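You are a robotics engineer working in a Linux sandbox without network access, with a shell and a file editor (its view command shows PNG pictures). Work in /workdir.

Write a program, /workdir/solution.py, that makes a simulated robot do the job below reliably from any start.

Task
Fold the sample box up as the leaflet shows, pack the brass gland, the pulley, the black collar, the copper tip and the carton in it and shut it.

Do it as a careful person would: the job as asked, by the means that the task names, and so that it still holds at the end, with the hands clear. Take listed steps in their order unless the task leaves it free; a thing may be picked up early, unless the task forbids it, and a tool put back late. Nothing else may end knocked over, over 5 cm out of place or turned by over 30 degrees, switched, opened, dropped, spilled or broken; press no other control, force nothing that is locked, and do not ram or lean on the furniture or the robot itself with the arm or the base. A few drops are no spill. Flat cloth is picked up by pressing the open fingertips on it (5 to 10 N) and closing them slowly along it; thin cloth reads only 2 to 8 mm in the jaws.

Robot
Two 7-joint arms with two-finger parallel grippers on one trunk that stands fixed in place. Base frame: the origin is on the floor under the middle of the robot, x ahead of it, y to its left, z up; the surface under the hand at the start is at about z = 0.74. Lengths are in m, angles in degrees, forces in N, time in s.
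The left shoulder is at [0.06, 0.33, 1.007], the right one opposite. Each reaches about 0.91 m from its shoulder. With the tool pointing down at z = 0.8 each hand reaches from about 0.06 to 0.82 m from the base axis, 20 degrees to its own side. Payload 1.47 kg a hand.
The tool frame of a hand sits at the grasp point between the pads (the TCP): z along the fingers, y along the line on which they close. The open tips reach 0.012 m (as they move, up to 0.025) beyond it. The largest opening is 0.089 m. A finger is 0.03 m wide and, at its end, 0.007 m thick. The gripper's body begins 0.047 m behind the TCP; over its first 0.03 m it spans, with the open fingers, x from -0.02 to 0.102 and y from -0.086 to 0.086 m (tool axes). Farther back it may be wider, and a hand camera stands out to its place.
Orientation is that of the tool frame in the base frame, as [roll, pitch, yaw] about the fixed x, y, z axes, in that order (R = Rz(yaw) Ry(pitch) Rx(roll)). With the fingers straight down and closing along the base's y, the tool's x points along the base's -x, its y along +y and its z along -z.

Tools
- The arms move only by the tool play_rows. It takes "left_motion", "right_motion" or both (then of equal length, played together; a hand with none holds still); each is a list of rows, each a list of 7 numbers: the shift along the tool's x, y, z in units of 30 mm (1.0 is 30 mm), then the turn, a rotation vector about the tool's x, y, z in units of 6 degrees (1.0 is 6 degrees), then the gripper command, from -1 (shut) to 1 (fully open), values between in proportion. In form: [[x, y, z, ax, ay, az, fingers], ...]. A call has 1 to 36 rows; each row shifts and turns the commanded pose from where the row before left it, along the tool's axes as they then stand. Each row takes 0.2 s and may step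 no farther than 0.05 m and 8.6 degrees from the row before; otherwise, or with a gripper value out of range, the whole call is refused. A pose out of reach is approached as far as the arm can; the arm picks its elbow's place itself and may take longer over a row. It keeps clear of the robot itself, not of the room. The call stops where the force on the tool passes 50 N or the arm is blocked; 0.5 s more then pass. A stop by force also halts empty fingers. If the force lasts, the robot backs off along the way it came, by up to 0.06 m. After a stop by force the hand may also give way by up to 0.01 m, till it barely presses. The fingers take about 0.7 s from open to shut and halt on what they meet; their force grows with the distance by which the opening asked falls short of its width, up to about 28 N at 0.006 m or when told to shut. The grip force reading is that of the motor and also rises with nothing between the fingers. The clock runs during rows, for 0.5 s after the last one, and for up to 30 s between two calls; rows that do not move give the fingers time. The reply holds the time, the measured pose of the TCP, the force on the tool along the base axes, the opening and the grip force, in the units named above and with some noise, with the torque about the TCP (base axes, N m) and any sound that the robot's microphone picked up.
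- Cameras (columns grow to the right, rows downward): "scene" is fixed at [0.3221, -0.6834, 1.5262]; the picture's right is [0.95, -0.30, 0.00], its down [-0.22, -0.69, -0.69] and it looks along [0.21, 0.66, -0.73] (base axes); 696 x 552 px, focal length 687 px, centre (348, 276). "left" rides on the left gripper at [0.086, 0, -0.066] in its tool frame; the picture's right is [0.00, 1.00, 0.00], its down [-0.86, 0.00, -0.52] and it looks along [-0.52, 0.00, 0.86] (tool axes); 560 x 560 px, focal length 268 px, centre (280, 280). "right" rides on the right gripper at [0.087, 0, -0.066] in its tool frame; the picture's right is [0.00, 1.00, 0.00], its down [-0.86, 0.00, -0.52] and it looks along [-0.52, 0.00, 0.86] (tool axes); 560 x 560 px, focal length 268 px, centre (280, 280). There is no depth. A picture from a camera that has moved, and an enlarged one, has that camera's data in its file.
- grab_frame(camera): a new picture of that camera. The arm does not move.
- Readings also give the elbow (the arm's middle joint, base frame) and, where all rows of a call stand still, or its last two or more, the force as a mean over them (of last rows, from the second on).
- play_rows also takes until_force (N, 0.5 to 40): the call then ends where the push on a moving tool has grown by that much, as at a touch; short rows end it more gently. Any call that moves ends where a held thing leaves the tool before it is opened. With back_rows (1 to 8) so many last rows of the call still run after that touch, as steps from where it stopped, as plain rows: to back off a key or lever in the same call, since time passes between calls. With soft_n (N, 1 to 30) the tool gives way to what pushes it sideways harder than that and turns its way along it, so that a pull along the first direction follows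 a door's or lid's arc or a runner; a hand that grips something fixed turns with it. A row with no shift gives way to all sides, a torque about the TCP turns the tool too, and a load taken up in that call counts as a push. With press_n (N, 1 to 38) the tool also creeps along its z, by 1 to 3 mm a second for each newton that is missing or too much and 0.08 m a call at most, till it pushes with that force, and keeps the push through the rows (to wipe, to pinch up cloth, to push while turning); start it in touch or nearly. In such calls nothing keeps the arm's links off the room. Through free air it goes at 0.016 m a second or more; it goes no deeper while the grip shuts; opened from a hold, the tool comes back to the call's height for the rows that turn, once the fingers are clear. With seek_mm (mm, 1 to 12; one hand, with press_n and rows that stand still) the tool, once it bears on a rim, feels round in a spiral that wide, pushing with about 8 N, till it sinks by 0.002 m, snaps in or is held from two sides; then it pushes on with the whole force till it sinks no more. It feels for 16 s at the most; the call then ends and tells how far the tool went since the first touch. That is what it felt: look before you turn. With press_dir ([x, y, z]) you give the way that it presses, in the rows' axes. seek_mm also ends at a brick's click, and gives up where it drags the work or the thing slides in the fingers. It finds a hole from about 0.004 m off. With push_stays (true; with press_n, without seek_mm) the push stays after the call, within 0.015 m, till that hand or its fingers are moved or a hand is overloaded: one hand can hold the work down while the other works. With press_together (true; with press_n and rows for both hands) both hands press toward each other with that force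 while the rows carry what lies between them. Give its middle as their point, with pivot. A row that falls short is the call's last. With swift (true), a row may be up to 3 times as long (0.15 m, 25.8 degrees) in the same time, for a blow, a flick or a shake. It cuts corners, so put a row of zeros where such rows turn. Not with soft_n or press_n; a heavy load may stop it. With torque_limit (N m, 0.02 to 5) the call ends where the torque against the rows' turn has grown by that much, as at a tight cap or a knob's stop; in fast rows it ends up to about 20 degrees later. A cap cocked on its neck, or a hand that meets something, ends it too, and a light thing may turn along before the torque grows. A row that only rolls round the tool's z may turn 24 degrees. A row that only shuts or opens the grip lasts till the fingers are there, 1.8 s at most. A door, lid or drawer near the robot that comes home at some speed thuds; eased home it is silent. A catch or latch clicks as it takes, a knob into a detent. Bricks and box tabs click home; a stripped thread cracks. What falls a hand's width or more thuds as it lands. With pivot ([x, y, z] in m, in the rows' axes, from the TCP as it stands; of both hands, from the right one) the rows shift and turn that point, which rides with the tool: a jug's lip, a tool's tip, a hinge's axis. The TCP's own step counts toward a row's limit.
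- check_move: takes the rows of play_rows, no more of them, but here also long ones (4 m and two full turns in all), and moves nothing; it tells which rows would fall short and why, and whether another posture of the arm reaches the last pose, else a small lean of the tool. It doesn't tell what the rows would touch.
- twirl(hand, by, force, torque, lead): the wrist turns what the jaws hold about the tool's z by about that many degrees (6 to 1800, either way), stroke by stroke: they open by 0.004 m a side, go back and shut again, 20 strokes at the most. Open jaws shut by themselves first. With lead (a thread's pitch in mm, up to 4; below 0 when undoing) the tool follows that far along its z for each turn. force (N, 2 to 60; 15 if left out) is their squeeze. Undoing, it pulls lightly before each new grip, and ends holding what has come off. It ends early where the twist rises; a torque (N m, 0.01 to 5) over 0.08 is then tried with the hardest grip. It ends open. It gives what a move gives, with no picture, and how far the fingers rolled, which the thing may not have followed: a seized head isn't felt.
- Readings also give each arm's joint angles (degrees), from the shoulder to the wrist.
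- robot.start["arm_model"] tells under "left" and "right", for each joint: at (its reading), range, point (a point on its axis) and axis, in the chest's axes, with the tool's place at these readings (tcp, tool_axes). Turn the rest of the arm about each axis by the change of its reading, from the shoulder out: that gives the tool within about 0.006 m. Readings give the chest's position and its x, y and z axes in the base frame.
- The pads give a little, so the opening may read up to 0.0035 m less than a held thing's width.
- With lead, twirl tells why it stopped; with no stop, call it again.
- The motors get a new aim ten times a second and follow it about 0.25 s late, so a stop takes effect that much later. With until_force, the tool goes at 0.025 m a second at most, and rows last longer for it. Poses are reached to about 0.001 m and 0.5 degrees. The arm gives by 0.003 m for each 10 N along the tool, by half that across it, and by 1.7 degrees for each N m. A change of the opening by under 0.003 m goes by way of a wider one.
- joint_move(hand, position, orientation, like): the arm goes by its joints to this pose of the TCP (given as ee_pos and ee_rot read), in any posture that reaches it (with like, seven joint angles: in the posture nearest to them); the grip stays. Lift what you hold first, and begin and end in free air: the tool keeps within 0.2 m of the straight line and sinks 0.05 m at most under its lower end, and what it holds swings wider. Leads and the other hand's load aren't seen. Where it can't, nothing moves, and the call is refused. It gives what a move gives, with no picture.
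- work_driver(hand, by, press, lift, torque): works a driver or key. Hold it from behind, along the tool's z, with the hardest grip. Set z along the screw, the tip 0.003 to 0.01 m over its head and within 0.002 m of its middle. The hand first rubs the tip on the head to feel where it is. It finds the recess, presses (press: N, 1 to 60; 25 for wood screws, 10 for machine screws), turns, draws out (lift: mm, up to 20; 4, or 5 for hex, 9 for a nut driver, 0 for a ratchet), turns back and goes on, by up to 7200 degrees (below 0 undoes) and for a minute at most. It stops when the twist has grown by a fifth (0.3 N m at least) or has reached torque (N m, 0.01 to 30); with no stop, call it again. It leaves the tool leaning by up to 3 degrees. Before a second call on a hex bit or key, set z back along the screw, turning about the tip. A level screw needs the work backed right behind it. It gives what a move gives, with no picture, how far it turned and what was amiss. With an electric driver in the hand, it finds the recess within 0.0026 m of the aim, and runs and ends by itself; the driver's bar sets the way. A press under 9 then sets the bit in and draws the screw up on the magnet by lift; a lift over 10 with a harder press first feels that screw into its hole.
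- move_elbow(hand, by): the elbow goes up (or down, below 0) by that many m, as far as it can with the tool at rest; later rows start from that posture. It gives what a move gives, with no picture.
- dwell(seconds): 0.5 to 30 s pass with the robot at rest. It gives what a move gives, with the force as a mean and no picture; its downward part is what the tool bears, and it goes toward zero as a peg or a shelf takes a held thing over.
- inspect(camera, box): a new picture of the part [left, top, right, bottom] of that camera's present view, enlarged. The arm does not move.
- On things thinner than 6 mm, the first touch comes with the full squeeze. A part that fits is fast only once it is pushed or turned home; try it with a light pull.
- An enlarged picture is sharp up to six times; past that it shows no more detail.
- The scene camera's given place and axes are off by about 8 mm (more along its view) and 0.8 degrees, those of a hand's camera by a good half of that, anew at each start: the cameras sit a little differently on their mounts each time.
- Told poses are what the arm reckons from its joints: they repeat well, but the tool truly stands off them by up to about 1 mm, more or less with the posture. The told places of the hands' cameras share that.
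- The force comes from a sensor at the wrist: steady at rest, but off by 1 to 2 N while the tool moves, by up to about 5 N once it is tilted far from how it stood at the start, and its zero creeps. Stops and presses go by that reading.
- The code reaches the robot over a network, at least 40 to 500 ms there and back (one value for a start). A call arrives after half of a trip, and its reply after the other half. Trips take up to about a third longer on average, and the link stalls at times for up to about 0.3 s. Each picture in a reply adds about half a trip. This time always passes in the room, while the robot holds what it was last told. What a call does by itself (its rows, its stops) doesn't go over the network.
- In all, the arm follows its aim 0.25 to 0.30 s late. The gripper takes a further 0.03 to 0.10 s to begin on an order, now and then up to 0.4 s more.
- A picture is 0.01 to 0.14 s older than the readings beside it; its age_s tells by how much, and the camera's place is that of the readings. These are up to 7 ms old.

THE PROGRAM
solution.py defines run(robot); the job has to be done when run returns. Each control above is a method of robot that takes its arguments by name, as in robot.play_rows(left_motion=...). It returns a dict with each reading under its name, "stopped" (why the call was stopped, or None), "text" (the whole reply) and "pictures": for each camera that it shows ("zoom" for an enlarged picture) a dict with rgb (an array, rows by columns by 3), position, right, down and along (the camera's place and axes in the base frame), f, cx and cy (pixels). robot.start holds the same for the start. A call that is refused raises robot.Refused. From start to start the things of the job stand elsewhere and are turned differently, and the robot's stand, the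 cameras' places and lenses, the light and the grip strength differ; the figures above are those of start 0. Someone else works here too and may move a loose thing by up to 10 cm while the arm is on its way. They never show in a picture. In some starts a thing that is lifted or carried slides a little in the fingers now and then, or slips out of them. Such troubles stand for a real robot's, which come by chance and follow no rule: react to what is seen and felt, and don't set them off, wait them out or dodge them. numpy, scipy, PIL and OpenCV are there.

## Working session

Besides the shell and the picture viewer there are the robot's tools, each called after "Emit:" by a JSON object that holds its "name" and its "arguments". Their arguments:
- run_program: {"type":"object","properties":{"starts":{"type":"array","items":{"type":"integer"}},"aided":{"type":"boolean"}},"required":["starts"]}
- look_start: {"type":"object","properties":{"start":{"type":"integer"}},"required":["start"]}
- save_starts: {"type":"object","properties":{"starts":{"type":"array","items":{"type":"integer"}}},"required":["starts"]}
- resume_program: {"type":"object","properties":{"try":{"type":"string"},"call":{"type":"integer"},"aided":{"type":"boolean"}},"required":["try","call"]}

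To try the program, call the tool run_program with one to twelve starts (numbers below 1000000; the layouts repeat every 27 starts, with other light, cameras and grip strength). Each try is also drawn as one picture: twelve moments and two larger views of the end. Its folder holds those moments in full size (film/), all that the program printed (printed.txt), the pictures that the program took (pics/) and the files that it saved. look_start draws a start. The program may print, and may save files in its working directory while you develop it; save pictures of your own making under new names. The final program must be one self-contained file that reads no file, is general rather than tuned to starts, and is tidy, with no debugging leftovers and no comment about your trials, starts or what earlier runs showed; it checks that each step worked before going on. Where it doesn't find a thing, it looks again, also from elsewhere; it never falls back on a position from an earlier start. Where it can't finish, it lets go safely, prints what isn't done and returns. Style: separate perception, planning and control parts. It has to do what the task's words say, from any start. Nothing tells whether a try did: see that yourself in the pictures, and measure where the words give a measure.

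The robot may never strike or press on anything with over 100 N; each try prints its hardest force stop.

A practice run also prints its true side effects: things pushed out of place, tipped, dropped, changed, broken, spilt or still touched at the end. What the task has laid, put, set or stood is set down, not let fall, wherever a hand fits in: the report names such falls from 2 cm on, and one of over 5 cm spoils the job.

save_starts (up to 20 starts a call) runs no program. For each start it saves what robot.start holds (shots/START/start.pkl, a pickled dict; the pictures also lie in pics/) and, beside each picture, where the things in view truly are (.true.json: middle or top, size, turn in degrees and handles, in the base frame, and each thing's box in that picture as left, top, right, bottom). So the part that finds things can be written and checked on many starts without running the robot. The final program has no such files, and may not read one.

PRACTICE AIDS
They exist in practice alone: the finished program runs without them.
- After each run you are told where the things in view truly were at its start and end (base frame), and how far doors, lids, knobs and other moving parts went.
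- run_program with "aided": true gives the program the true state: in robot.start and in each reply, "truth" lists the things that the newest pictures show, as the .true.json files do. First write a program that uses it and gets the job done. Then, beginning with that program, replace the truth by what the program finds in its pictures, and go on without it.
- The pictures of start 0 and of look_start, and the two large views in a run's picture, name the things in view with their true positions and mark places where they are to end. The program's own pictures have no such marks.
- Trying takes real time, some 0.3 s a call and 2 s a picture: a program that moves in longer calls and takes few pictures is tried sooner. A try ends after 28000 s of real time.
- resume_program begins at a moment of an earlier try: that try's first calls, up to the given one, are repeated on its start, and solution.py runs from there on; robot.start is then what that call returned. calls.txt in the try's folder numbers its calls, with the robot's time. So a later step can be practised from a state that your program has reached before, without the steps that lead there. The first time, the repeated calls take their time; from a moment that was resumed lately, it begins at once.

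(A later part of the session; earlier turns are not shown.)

View /tmp/a.png

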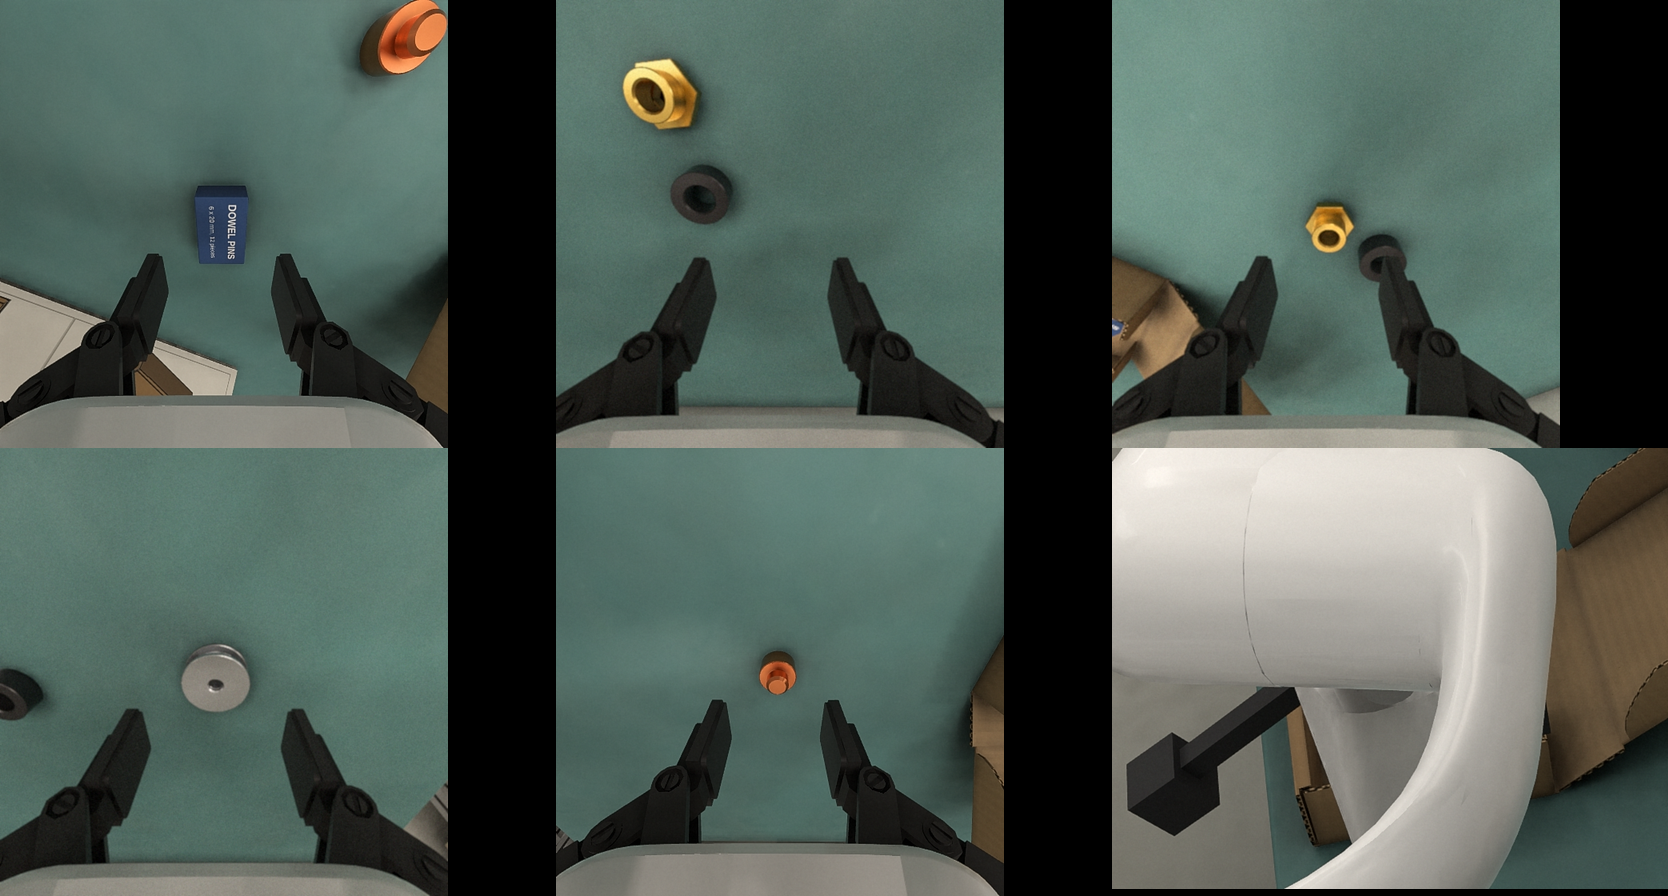

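```bash
cd /workdir; cat dev/lib0.py; cat dev/model.py
```

```text
import time, re, numpy as np
from PIL import Image
from scipy.spatial.transform import Rotation as Rot
np.set_printoptions(precision=1,suppress=True,linewidth=200)
def rpy(r): return Rot.from_euler('xyz',r,degrees=True).as_matrix()
def rz(a): return Rot.from_euler('z',a,degrees=True).as_matrix()
def rx(a): return Rot.from_euler('x',a,degrees=True).as_matrix()
def ry(a): return Rot.from_euler('y',a,degrees=True).as_matrix()
def sind(a): return np.sin(np.radians(a))
def cosd(a): return np.cos(np.radians(a))
DOWN=np.diag([-1.,1,-1])
def reach(gap): return 59.1+55*np.sqrt(1-((gap/2-9)/55)**2)+61-150
def V(*a): return np.array(a,float)
class Bot:
    """mm everywhere. A waypoint is (tcp, R, gap) in the base frame."""
    def __init__(s,robot):
        s.r=robot; s.last=robot.start; s.T={}; s.upd(robot.start); s.n=0; s.both=False; s.dirty={'left','right'}
        s.cmd={h:(*s.meas(h),min(89,robot.start[h+'_finger_gap']*1000)) for h in('left','right')}
        for h in s.cmd:
            F=np.array(robot.start[h+'_ft_force']); s.cmd[h]=(s.cmd[h][0]-0.6*F,*s.cmd[h][1:])
        s.scene=robot.start.get('pictures',{}).get('scene')
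        if 'sample box' not in s.T: s.scene=s.upd(robot.grab_frame(camera='scene'))['pictures']['scene']
        s.c,s.B=s.box()
    def upd(s,o):
        if 'left_ee_pos' in o: s.last=o
        if o.get('truth'):
            s.T={k:t for k,t in s.T.items() if k=='sample box'}
            for t in o['truth']: s.T[t['name']]=t
        return o
    def meas(s,h): return np.array(s.last[h+'_ee_pos'])*1000,rpy(s.last[h+'_ee_rot'])
    def F(s,h): return s.B.T@np.array(s.last[h+'_ft_force'])
    def rows(s,h,wps):
        p,R,_=s.cmd[h]; out=[]
        for (q,Q,g) in wps:
            out.append([float(x) for x in list(R.T@(q-p)/30)+list(np.degrees(Rot.from_matrix(R.T@Q).as_rotvec())/6)+[np.clip(g/44.5-1,-1,1)]]); p,R=q,Q
        return out
    def P(s,pt,R,gap,tip=(0,0,0)):
        """box frame point pt for the tool point tip, counted from the middle between the fingertips"""
        Q=s.B@R
        return (s.c+s.B@V(*pt)-Q@(V(*tip)+[0,0,reach(gap)]),Q,gap)
    def tip(s,h,tip=(0,0,0)):
        p,R=s.meas(h); return s.B.T@(p+R@(V(*tip)+[0,0,reach(s.last[h+'_finger_gap']*1000)])-s.c)
    def dense(s,h,wps,step,ang,frm=None):
        out=[]; p,R,g0=frm or s.cmd[h]
        for q,Q,g in wps:
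            rv=Rot.from_matrix(R.T@Q).as_rotvec()
            n=max(1,int(np.ceil(max(np.linalg.norm(q-p)/step,np.degrees(np.linalg.norm(rv))/ang)-1e-6)))
            out+=[(p+(q-p)*k/n,R@Rot.from_rotvec(rv*k/n).as_matrix(),g0+(g-g0)*k/n) for k in range(1,n+1)]
            p,R,g0=q,Q,g
        return out
    def go(s,left=None,right=None,step=40,ang=8,quiet=False,**kw):
        D={h:s.dense(h,w if isinstance(w,list) else [w],step,ang) for h,w in(('left',left),('right',right)) if w is not None}
        n=max(len(w) for w in D.values())
        for h in D: D[h]+=[D[h][-1]]*(n-len(D[h]))
        cl=min(clearance(*[D[h][k] if h in D else (*s.meas(h),s.cmd[h][2]) for h in('left','right')]) for k in sorted(set(list(range(0,n,2))+[n-1])))
        if cl<10: print('   !! hands clearance %.0f'%cl)
        if cl<2 and not getattr(s,'touch',False): raise RuntimeError('hands meet')
        for i in range(0,n,36):
            part={h:w[i:i+36] for h,w in D.items()}
            o=s.upd(s.r.play_rows(**{h+'_motion':s.rows(h,w) for h,w in part.items()},**kw)); s.n+=1
            m=re.search(r'row (\d+)',o['stopped'] or '')
            for h,w in part.items():
                if o['stopped'] and m:
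                    k=int(m.group(1))-1; a=w[k-1] if k else s.cmd[h]; e=w[k]
                    if 'on the row' in o['stopped']:
                        best=None
                        for j in range(k+1):
                            a=w[j-1] if j else s.cmd[h]; e=w[j]
                            d=e[0]-a[0]; f=np.clip((s.meas(h)[0]-a[0])@d/max(d@d,1e-9),0,1); q=a[0]+f*d
                            dist=np.linalg.norm(q-s.meas(h)[0])
                            if best is None or dist<=best[0]+1e-6: best=(dist,(q,a[1]@Rot.from_rotvec(f*Rot.from_matrix(a[1].T@e[1]).as_rotvec()).as_matrix(),e[2]))
                        s.cmd[h]=best[1]
                    else: s.cmd[h]=(*s.meas(h),e[2])
                else:
                    s.cmd[h]=w[-1]
                    if 'press_n' in kw:
                        p,R,g=w[-1]; z=R@V(*kw.get('press_dir',(0,0,1))); z/=np.linalg.norm(z); s.cmd[h]=(p+z*(z@(s.meas(h)[0]-p)-0.5*z@np.array(o[h+'_ft_force'])),R,g); s.dirty.add(h)
                    else:
                        p,R,g=w[-1]; F=np.array(o[h+'_ft_force']); f=np.linalg.norm(F); e=s.meas(h)[0]-0.6*F*(f>1.2)-p
                        if re.search('out of reach|would meet|short',o['text']): s.report(D,o); raise RuntimeError(f'off {h} {e}')
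                        if f<1.2: s.cmd[h]=(p+(1 if np.linalg.norm(e)>1.2 else 0.25)*e,R,g)
                        elif np.linalg.norm(e)>3+0.4*f: print('   resync',e); s.cmd[h]=(p+e,R,g)
                        if f<1.2 and np.linalg.norm(e)>4: print('   off',h,e)
            if o['stopped'] and 'held thing' in o['stopped']: print(o['stopped'])
            if not quiet or o['stopped']: s.report(('left','right') if s.both else D,o)
            if o['stopped']: break
        return o
    def report(s,hs,o):
        extra=[l for l in o['text'].split('\n') if not re.match(r'(left|right)(_| joints allow)|chest|time_s|stopped',l)]
        print(s.n,'t%.0f'%o['time_s'],*[f"{h[0].upper()} tip{s.tip(h)} F{s.F(h)} g{o[h+'_finger_gap']*1000:.1f}" for h in hs],('STOP '+o['stopped'][11:18]+o['stopped'][31:70].replace('the force on the tool','') if o['stopped'] else ''),s.angles(),*extra)
    def angles(s):
        sh=lambda n:''.join(w[0] for w in n[11:].split())
        c,B=s.box(); d=s.B.T@(c-s.c); b=s.T['sample box']
        return ' '.join(f"{sh(n)}={t['now']:.0f}" for n,t in s.T.items() if "now" in t and abs(t["now"])>0.5 and sh(n) not in getattr(s,"hide",()))+f" box({d[0]:.0f},{d[1]:.0f},{b['centre'][2]*1000-741:.0f};{np.degrees(np.arctan2((s.B.T@B)[1,0],(s.B.T@B)[0,0])):.0f},{b['tilt']})"
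    def box(s):
        b=s.T['sample box']; c=np.array(b['centre'])*1000; c[2]=740
        T=s.T; yaw=b['yaw']+90
        for n1,n2,k in(('left side','right side',-90),('back wall','front wall',0)):
            if 'sample box '+n1 in T and 'sample box '+n2 in T:
                d=np.array(T['sample box '+n1]['pivot'])-T['sample box '+n2]['pivot']; y=np.degrees(np.arctan2(d[1],d[0]))+k
                if abs((y-yaw+180)%360-180)<1.2: yaw=yaw+((y-yaw+180)%360-180)/2
        return c,rz(yaw)
    def sync(s): s.c,s.B=s.box()
    def rel(s,h,d,gap=None): p,R,g=s.cmd[h]; return (p+s.B@V(*d),R,g if gap is None else gap)
    def snap(s,cam,name,at=None,size=200):
        box=None
        if at is not None:
            s.scene=s.scene or s.upd(s.r.grab_frame(camera='scene'))['pictures']['scene']
            pic=s.scene; d=(s.c+s.B@V(*at))/1000-pic['position']; z=d@pic['along']
            x=pic['cx']+pic['f']*(d@pic['right'])/z; y=pic['cy']+pic['f']*(d@pic['down'])/z; r=pic['f']*size/2000/z
            box=[int(max(0,x-r*1.26)),int(max(0,y-r)),int(min(696,x+r*1.26)),int(min(552,y+r))]
        o=s.upd(s.r.inspect(camera=cam,box=box) if box else s.r.grab_frame(camera=cam)); s.n+=1
        pic=list(o['pictures'].values())[0]; Image.fromarray(pic['rgb']).save(name+'.png'); return pic
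import numpy as np, cv2, itertools
from scipy.spatial import cKDTree, ConvexHull
def reach(gap): return 59.1+55*np.sqrt(1-((gap/2-9)/55)**2)+61-150
def boxv(x,y,z): return np.array(list(itertools.product(x,y,z)),float)
def gripper(g):
    """convex parts in the tool frame"""
    t=reach(g); P={}
    for s in(-1,1):
        h=g/2
        P[f'fing{s}']=np.vstack([boxv((-15,15),(s*h,s*(h+6)),(t,t-42)),boxv((-11,11),(s*h,s*(h+13)),(t-9,)),boxv((-11,11),(s*(h+4),s*(h+44)),(t-58,t-70))])
        P[f'kn{s}']=np.vstack([boxv((-14,14),(s*(h+4),s*(h+42)),(t-58,t-70)),boxv((-14,14),(s*14,s*48),(-78,-98))])
    P['body']=np.vstack([boxv((-22,22),(-47,47),(-47,)),boxv((-30,30),(-50,50),(-100,)),boxv((-38,38),(-42,42),(-150,))])
    P['back']=boxv((-52,-28),(-16,16),(-80,-122))
    P['cam']=boxv((72,104),(-14,14),(-60,-93))
    P['strut']=np.vstack([boxv((80,90),(-6,6),(-80,-88)),boxv((28,),(-6,6),(-100,-118))])
    P['wrist']=boxv((-42,42),(-42,42),(-150,-290))
    return P
_cloud={}
def cloud(g):
    g=round(g/4)*4
    if g not in _cloud:
        pts=[]
        for v in gripper(g).values():
            for tri in v[ConvexHull(v,qhull_options='QJ').simplices]:
                n=int(max(np.linalg.norm(tri-np.roll(tri,1,0),axis=1))/6)+1
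                i,j=np.meshgrid(np.arange(n+1),np.arange(n+1)); m=i+j<=n
                pts.append(tri[0]+np.outer(i[m]/n,tri[1]-tri[0])+np.outer(j[m]/n,tri[2]-tri[0]))
        p=np.vstack(pts); p=p[np.unique(np.round(p/4).astype(int),axis=0,return_index=True)[1]]
        _cloud[g]=(p,cKDTree(p))
    return _cloud[g]
def clearance(a,b):
    if np.linalg.norm(a[0]-b[0])>420: return 99
    p=(cloud(a[2])[0]@a[1].T+a[0]-b[0])@b[1]
    return min(99,cloud(b[2])[1].query(p,distance_upper_bound=40)[0].min())
def edges(v):
    H=ConvexHull(v,qhull_options='QJ'); E=set()
    for i,s in enumerate(H.simplices):
        for j,nb in enumerate(H.neighbors[i]):
            if H.equations[i,:3]@H.equations[nb,:3]<0.999: E.add(tuple(sorted(np.delete(s,j))))
    return E
def project(pic,P):
    d=P-np.asarray(pic['position'])*1000; z=d@np.asarray(pic['along'])
    return np.stack([pic['cx']+pic['f']*(d@np.asarray(pic['right']))/z, pic['cy']+pic['f']*(d@np.asarray(pic['down']))/z],-1)
def draw(im,pic,parts,p,R,col=(255,0,0),off=(0,0)):
    for v in parts.values():
        q=project(pic,v@R.T+p)+off
        for a,b in edges(v): cv2.line(im,tuple(int(x) for x in q[a]),tuple(int(x) for x in q[b]),col,1,cv2.LINE_AA)
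```

```bash
cd /workdir; cat dev/prim.py; cat dev/prim2.py; cat tools/mk.sh; cat tools/last.sh
```

```text
UP=V(0,0,1)
SG={'left':1,'right':-1}; OTHER={'left':'right','right':'left'}
def tool(ydir,lean=None,deg=0):
    """fingers down, tool y along ydir, top leaning deg toward lean"""
    y=V(*ydir); z=-UP; R=np.column_stack([np.cross(y,z),y,z])
    if deg: 
        ax=np.cross(UP,V(*lean)); R=Rot.from_rotvec(ax/np.linalg.norm(ax)*np.radians(deg)).as_matrix()@R
    return R
def tdir(b,h,d): return [float(x) for x in b.cmd[h][1].T@b.B@V(*d)]
def G(b,h,w,**kw): return b.go(**{h:w},**kw)
def hold(b,h,u,v,R,n=25,gap=0,hi=70):
    G(b,h,[b.P((u,v,hi),R,gap),b.P((u,v,7),R,gap)],quiet=True)
    G(b,h,[b.rel(h,(0,0,0))]*7,press_n=n,push_stays=True,press_dir=tdir(b,h,-UP))
def up(b,h,z=70,gap=None):
    G(b,h,b.rel(h,(0,0,z-b.tip(h)[2]),gap),quiet=True)
def padtip(R,e,gap): return (0,np.sign(R[:,1]@e)*gap/2,0)
def flift(b,h,H,e,L,R,angles=(15,30,45,60),N=13,gap=60,hi=70):
    H=V(*H); e=V(*e); tp=padtip(R,e,gap); start=H+e*(L+7); start[2]=0
    G(b,h,[b.P(start+UP*hi,R,gap,tp),b.P(start+UP*5,R,gap,tp)],quiet=True)
    G(b,h,b.rel(h,(0,0,-9)),until_force=2,step=3)
    G(b,h,b.rel(h,(0,0,-0.5)),quiet=True)
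    G(b,h,b.rel(h,-e*14),until_force=5,step=3)
    G(b,h,[b.rel(h,(0,0,0))]*5,press_n=N,press_dir=tdir(b,h,-e))
    print('  edge at',b.tip(h,tp))
    arc=lambda a:L*(e*cosd(a)+UP*sind(a)); a0=0
    for a1 in angles:
        m=(a0+a1)/2
        G(b,h,[b.rel(h,arc(a)-arc(a0)) for a in np.linspace(a0,a1,5)[1:]],press_n=N,press_dir=tdir(b,h,-arc(m)/L)); a0=a1
def padpush(b,H,e,L,R,a,s=10,gap=60):
    H=V(*H); e=V(*e); tp=padtip(R,e,gap); back=-R[:,2]
    beta=np.degrees(np.arctan2(back@UP,back@e)); d=e*cosd(a)+UP*sind(a); m=e*sind(a)-UP*cosd(a)
    p=H+1.5*m+(L*d-s*back if a<beta else (L-s)*d)
    if a>beta: p=p+m*0+(0 if a<beta+90 else 0)
    return b.P(p,R,gap,tp)
def side(b,h):
    s=SG[h]; o=OTHER[h]; e=V(0,s,0); H=(0,86.6*s,1.5); R=tool((0,1,0),e,6)
    b.go(**{h:b.P((0,150*s,80),R,60),o:b.P((0,-50*s,80),tool((0,1,0),-e,12),0)},quiet=True)
    hold(b,o,0,-50*s,tool((0,1,0),-e,12)); b.sync()
    flift(b,h,H,e,44.6,R)
    w=padpush(b,H,e,44.6,R,28); 
    G(b,h,[b.rel(h,e*36),(w[0]+b.B@e*6,*w[1:])])
    RG=lambda a:(tool((0,1,0),e,np.interp(a,(90,135),(6,16))),a,10,np.interp(a,(50,100),(60,26)))
    G(b,h,[padpush(b,H,e,44.6,*RG(a)) for a in np.arange(28,141,8)])
    G(b,h,[b.rel(h,(0,0,0))]*8,press_n=18,press_dir=tdir(b,h,-e*sind(138)+UP*cosd(138)))
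    G(b,h,[padpush(b,H,e,44.6,*RG(a)[:3],26) for a in np.arange(130,55,-12)])
    up(b,h,80)
def ear(b,h,f,amax=140):
    s=SG[h]; R=tool((0,1,0),(0,s,0),5)
    H=V(65.6*f,s*89,0); e=V(f,0,0); n=V(0,-s,0); r=(42 if f<0 else 38)
    def at(a,clear=0):
        d=e*cosd(a)+n*sind(a); m=e*sind(a)-n*cosd(a)
        half=V(13*np.sign(m[0]),15*np.sign(m[1]),0)
        p=H+d*r+m*(1.5+clear+half@m)+UP*27
        return p
    p0=at(0,25)
    G(b,h,[b.P(p0+UP*45,R,0),b.P(p0,R,0)],quiet=True)
    G(b,h,[b.P(at(a),R,0) for a in np.arange(0,amax+1,10)])
    G(b,h,[b.P(at(a),R,0) for a in np.arange(amax-15,49,-15)],quiet=True)
    up(b,h,72); b.report([h],b.last)
def chain(a,phi,d,wt=None):
    """point on the outer face of the inner wall (u,w), its outward normal"""
    D=lambda x:V(-cosd(x),sind(x))
    if wt is None: wt=np.interp(phi,(0,44,100,150,180),(0,20,24,26,58))
    p=V(-69.1,1.5)+44.9*D(a)+6.8*D(a+wt)+d*D(a+phi); n=D(a+phi-90)
    return p+1.5*n,n
RL=lambda l:tool((-1,0,0),(-1,0,0),l)
def c_edge(b,a,phi,gap,s=11,l=6,v=-15):
    p,n=chain(a,phi,42.4); return b.P((p[0]+s*sind(l),v,p[1]-s*cosd(l)),RL(l),gap,(0,gap/2,0))
def c_f(b,k,a,phi,d,gap,l=6,v=-15,wt=None):
    p,n=chain(a,phi,d,wt); return b.P((p[0],v,p[1]),RL(l),gap,(0,-k*gap/2,0))
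def servo(b,h,wps,lim=6,**kw):
    off=getattr(b,'off',np.zeros(3))
    o=G(b,h,[(p+off,R,g) for p,R,g in wps],**kw)
    if o['stopped'] and 'held thing' in o['stopped']: o=G(b,h,[(wps[-1][0]+off,*wps[-1][1:])],**kw)
    e=b.cmd[h][0]-b.meas(h)[0]; b.off=e*min(1,lim/max(np.linalg.norm(e),1e-6))
    return o
def crease(b,h,H,e,L,ydir,presses=(18,),amax=140):
    e=V(*e); R=tool(ydir,e,6)
    flift(b,h,H,e,L,R,N=12)
    w=padpush(b,H,e,L,R,28,8)
    G(b,h,[b.rel(h,e*32),(w[0]+b.B@e*6,*w[1:])])
    RG=lambda a:(tool(ydir,e,np.interp(a,(90,135),(6,16))),a,8,np.interp(a,(50,100),(60,26)))
    G(b,h,[padpush(b,H,e,L,*RG(a)) for a in np.arange(28,amax+1,8)])
    for N in presses:
        G(b,h,[b.rel(h,(0,0,0))]*7,press_n=N,press_dir=tdir(b,h,-e*sind(142)+UP*cosd(142)))
    G(b,h,[padpush(b,H,e,L,*RG(a)[:3],26) for a in np.arange(130,55,-12)])
    up(b,h,80)
def wing(b,h,presses):
    s=SG[h]; o=OTHER[h]; e=V(0,s,0); R=tool((0,1,0),e,6); RH=tool((0,1,0),-e,12)
    b.go(**{h:b.P((190,140*s,80),R,60),o:b.P((190,-50*s,80),RH,0)},quiet=True)
    hold(b,o,190,-50*s,RH); b.sync()
    crease(b,h,(190,81.6*s,1.5),e,36.9,(0,1,0),presses)
    up(b,o,80)
def drag(b,c,yaw):
    h='right'; R=tool((1,0,0))
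    G(b,h,[b.P((-65.6,0,80),R,40),b.P((-65.6,0,18),R,40)],quiet=True); G(b,h,[b.rel(h,(0,0,0),0)]*3)
    b.c=V(*c,740); b.B=rz(yaw)
    G(b,h,b.P((-65.6,0,18),R,10)[:2]+(0,),step=20)
    G(b,h,[b.rel(h,(0,0,0),40)]*3,quiet=True); up(b,h,90); b.sync()
def rot_u(p,H,a):
    """turn p about the v axis through H, lifting the +u side by a"""
    return V(*H)+ry(-a)@(V(*p)-V(*H))
def ear2(b,h,s,f,t=12,a0=0,hgt=24):
    e=V(f,0,0); us=V(0,s*sind(t),cosd(t)); n=V(0,-s*cosd(t),sind(t)); H=V(65.6*f,s*86.6,1.5)+us*hgt; r=36
    R=tool(b.yd[h],(0,s,0),t) if t else tool(b.yd[h])
    def at(a,clear=0):
        pe=r*cosd(a)+(1.5+clear)*sind(a)+15; pn=r*sind(a)-(1.5+clear)*cosd(a)-np.interp(a,(70,100),(17,0))
        g=48 if a<110 else min(48,pn+9)
        return b.P(H+e*pe+n*(pn-g/2),R,g)
    w=at(a0,12); hi=(w[0]+UP*50,*w[1:])
    G(b,h,[hi,w],quiet=True)
    G(b,h,[at(a) for a in np.arange(a0,166,15)]+[at(165)])
    G(b,h,[b.P(H+e*-20+n*2.6,R,8)[:2]+(0,)]*3)
    G(b,h,[b.P(H+e*-20+n*8,R,30)]*2,quiet=True)
    G(b,h,[b.P(H+e*-20+n*8+us*50,R,30)])
def pinch(b,h,pt,R,g=40,hi=60,back=None):
    z=R[:,2]; pt=V(*pt)
    G(b,h,[b.P(pt-z*hi,R,g),b.P(pt,R,4)[:2]+(g,)],quiet=True); G(b,h,[b.rel(h,(0,0,0),0)]*2)
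def unpinch(b,h,g=30,hi=60):
    G(b,h,[b.rel(h,(0,0,0),g)]*2,quiet=True); p,R,_=b.cmd[h]; G(b,h,(p-R[:,2]*hi,R,g))
cd /workdir; cat dev/model.py dev/lib0.py dev/prim.py "$@" > solution.py; python3 -c "import solution"
d=$(ls -d /workdir/runs/*|tail -1); echo $d; cut -c1-${1:-260} $d/printed.txt
```

```bash
cd /workdir; cat dev/e16.py; cat dev/e17.py; ls dev runs
```

```text
D2=lambda x:V(cosd(x),0,sind(x))
def lidpt(bw,A,s): return V(69.2,0,1.5)+45.1*D2(bw)+s*D2(A)+1.5*D2(A-90)
def lidpush(b,A,v=-15,l=6):
    gap=np.interp(A,(90,125),(70,88)); bw=min(89,A-np.interp(A,(30,90),(0,9))); l=np.interp(A,(110,150),(6,0)); R=RL(-l+1e-6)
    p=lidpt(bw,A,129)-(-R[:,2])*14 if A<90-l else lidpt(bw,A,np.interp(A,(100,150),(115,92)))
    p[1]=v
    return b.P(p,R,gap,(0,-gap/2,0))
def tuck(b,A,f,s,d=24,bw=87,v=-15):
    p1=lidpt(bw,A,s); p2=lidpt(bw,A,128.3)-1.5*D2(A-90)+d*D2(A+f)+1.5*D2(A+f-90)
    x=p1-p2; R=RL(np.degrees(np.arctan2(x[2],x[0]))+1e-6); m=(p1+p2)/2; m[1]=v
    return b.P(m,R,np.linalg.norm(x))
def prep(b):
    RH=tool((0,1,0),(-1,0,0),25); h='right'; e=V(1,0,0)
    b.go(left=b.P((145,100,100),RH,0),right=b.P((255,-130,100),tool((1,0,0),e,6),60),quiet=True)
    b.go(left=b.P((145,0,70),RH,0),right=b.P((255,0,80),tool((1,0,0),e,6),60),quiet=True)
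    hold(b,'left',145,0,RH,30); b.sync()
    crease(b,h,(242.6,0,1.5),e,35.5,(1,0,0),(),amax=118)
    up(b,'left',80)
    b.go(left=b.P((60,120,100),DOWN,48),right=b.P((150,-150,100),DOWN,40),quiet=True)
    b.go(left=b.P((100,100,100),DOWN,48),right=b.P((-10,-100,100),DOWN,40),quiet=True)
    pinch(b,'right',(-10,-87,18),DOWN); b.sync()
    ear2(b,'left',1,1,0,70)
    unpinch(b,'right'); pinch(b,'left',(-10,87,18),DOWN); b.sync()
    ear2(b,'right',-1,1,0,70)
    unpinch(b,'left'); pinch(b,'right',(-10,-87,18),DOWN); b.sync()
    h='left'
    G(b,h,[b.P((175,130,110),rz(y)@DOWN,40) for y in (0,90,179)],ang=23,quiet=True)
    R=tool((0,-1,0),(1,0,0),25); pt=(178,81.6,14); H=(69.2,0,1.5)
    pinch(b,h,pt,R)
    G(b,h,[b.P(rot_u(pt,H,x),ry(-x)@R,4)[:2]+(0,) for x in list(np.arange(5,96,5))+list(np.arange(90,39,-10))])
    unpinch(b,h); unpinch(b,'right'); b.sync()
def close(b):
    h='right'
    b.go(left=[b.P((-20,150,150),tool((0,-1,0)),40)],right=[b.P((60,-200,150),rz(y)@DOWN,70) for y in (0,-90,-180,-270)],ang=23,quiet=True)
    pinch(b,'left',(-25,87,35),tool((0,-1,0),(-1,0,0),45),30); b.sync()
    w=lidpush(b,31); G(b,h,[(w[0]+V(22,0,70),*w[1:]),(w[0]+V(12,0,0),*w[1:])])
    G(b,h,[lidpush(b,A) for A in np.arange(31,137,5)])
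    unpinch(b,'left',20,50); RB=tool((0,-1,0),(1,0,0),30)
    G(b,'left',[b.P((-40,170,90),tool((0,-1,0),(-1,0,0),20),30),b.P((110,170,70),RB,70),b.P((110,-10,30),RB,70)]); b.sync()
    G(b,'left',b.P((73,-10,22),RB,70,(-15,0,0)))
    G(b,h,[lidpush(b,A) for A in (142,148,155)])
    for A,f,s in ((155,50,97),(155,70,92),(155,90,88),(156,110,85),(161,110,85),(166.5,108,85)):
        G(b,h,[tuck(b,A,f,s)]*2)
    p,R,g=tuck(b,166.5,108,85); G(b,h,[(p+b.B@V(-12,0,0),R,g+24)]*2)
    for A in (171,176,181):
        p=lidpt(88,A,85); p[1]=-15; G(b,h,[b.P(p,RL(8),75,(0,-37.5,0))]*2)
    for N in (6,12):
        G(b,h,[b.rel(h,(0,0,0))]*5,press_n=N)
    G(b,h,b.rel(h,(0,0,15)));G(b,h,b.rel(h,(0,0,90)));G(b,'left',b.rel('left',(40,0,0)))
    b.go(right=b.rel(h,(60,-250,40)),left=b.rel('left',(20,200,100)))
    b.snap('scene','g2',(0,0,50),260); print(b.angles()); b.upd(b.r.dwell(seconds=10)); b.snap('scene','g3',(0,0,50),260); print(b.angles())
def run(robot):
    b=Bot(robot); b.hide='lfe rfe wt iw fw ls rs'.split(); b.yd={'left':(0,1,0),'right':(0,1,0)}
    prep(b); print('prep done',b.n); close(b)
LAY=[('pulley',-28,-20,86,48,7),('carton',27,30,63,36,7),('black collar',-2,-57,13,38,6),('brass gland',25,-29,119,32,3),('copper tip',-22,36,87,28,10)]
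ITEM={'pulley':(592,441,0),'carton':(558,-275,36),'black collar':(609,279,0),'brass gland':(526,219,-54),'copper tip':(416,-266,0)}
def W(p,yaw,gap): R=rz(yaw)@DOWN; return (V(*p)-R[:,2]*reach(gap),R,gap)
def run(robot):
    b=Bot(robot); b.hide='lfe rfe wt iw fw ls rs lbe rbe llw rlw lf'.split()
    G(b,'left',[b.P((100,200,170),tool((0,-1,0)),60),b.P((100,250,170),rz(90)@DOWN,60),b.P((100,280,170),DOWN,60)],quiet=True)
    G(b,'right',b.P((0,-250,150),DOWN,60),quiet=True)
    for n,u,v,ang,wd,tw in LAY:
        x,y,yaw=ITEM[n]; h='left' if y>0 else 'right'
        yaw=(yaw+90)%180-90
        G(b,h,[W((x,y,900),yaw,wd+25),W((x,y,800),yaw,wd+25)],quiet=True); b.snap(h,'p_'+n.split()[-1])
        p=W((x,y,740+tw),yaw,wd)
        G(b,h,(*p[:2],wd+25),quiet=True); f0=b.upd(b.r.dwell(seconds=0.5))[h+'_mean force']
        G(b,h,[b.rel(h,(0,0,0),0)]*2); G(b,h,b.rel(h,(0,0,80)),quiet=True); f1=b.upd(b.r.dwell(seconds=1))[h+'_mean force']; print(n,'weight',np.array(f1)-f0)
        y2=(ang-90+90)%180-90; R=rz(y2)@DOWN
        G(b,h,[b.P((u,v,110),R,wd)[:2]+(0,),b.P((u,v,tw+3+6),R,wd)[:2]+(0,)])
        G(b,h,b.rel(h,(0,0,-9)),until_force=2,step=3)
        G(b,h,[b.rel(h,(0,0,0),wd+6)]*2,quiet=True); G(b,h,b.rel(h,(0,0,110)))
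        G(b,h,b.P((0,250*SG[h],150),DOWN,60),quiet=True)
    b.snap('scene','g2',(0,0,30),260); print(b.angles())
dev:
blank.png
e1.py
e10.py
e11.py
e12.py
e13.py
e14.py
e15.py
e16.py
e17.py
e2.py
e3.py
e4.py
e5.py
e6.py
e7.py
e8.py
e9.py
lib0.py
model.py
prim.py
prim2.py

runs:
002_start0
004_start1
005_start11
006_start11
007_start11
008_start11
009_start11
010_start11
011_start11
012_start1
013_start11
014_start11
015_start11
016_start11
017_start11
018_start11
019_start11
020_start11
021_start11
022_start11
023_start11
024_start11
025_start11
026_start11
027_start11
028_start11
029_start11
030_start11
031_start11
032_start11
033_start11
034_start11
035_start11
036_start11
037_start11
038_start11
039_start11
040_start11
041_start11
```

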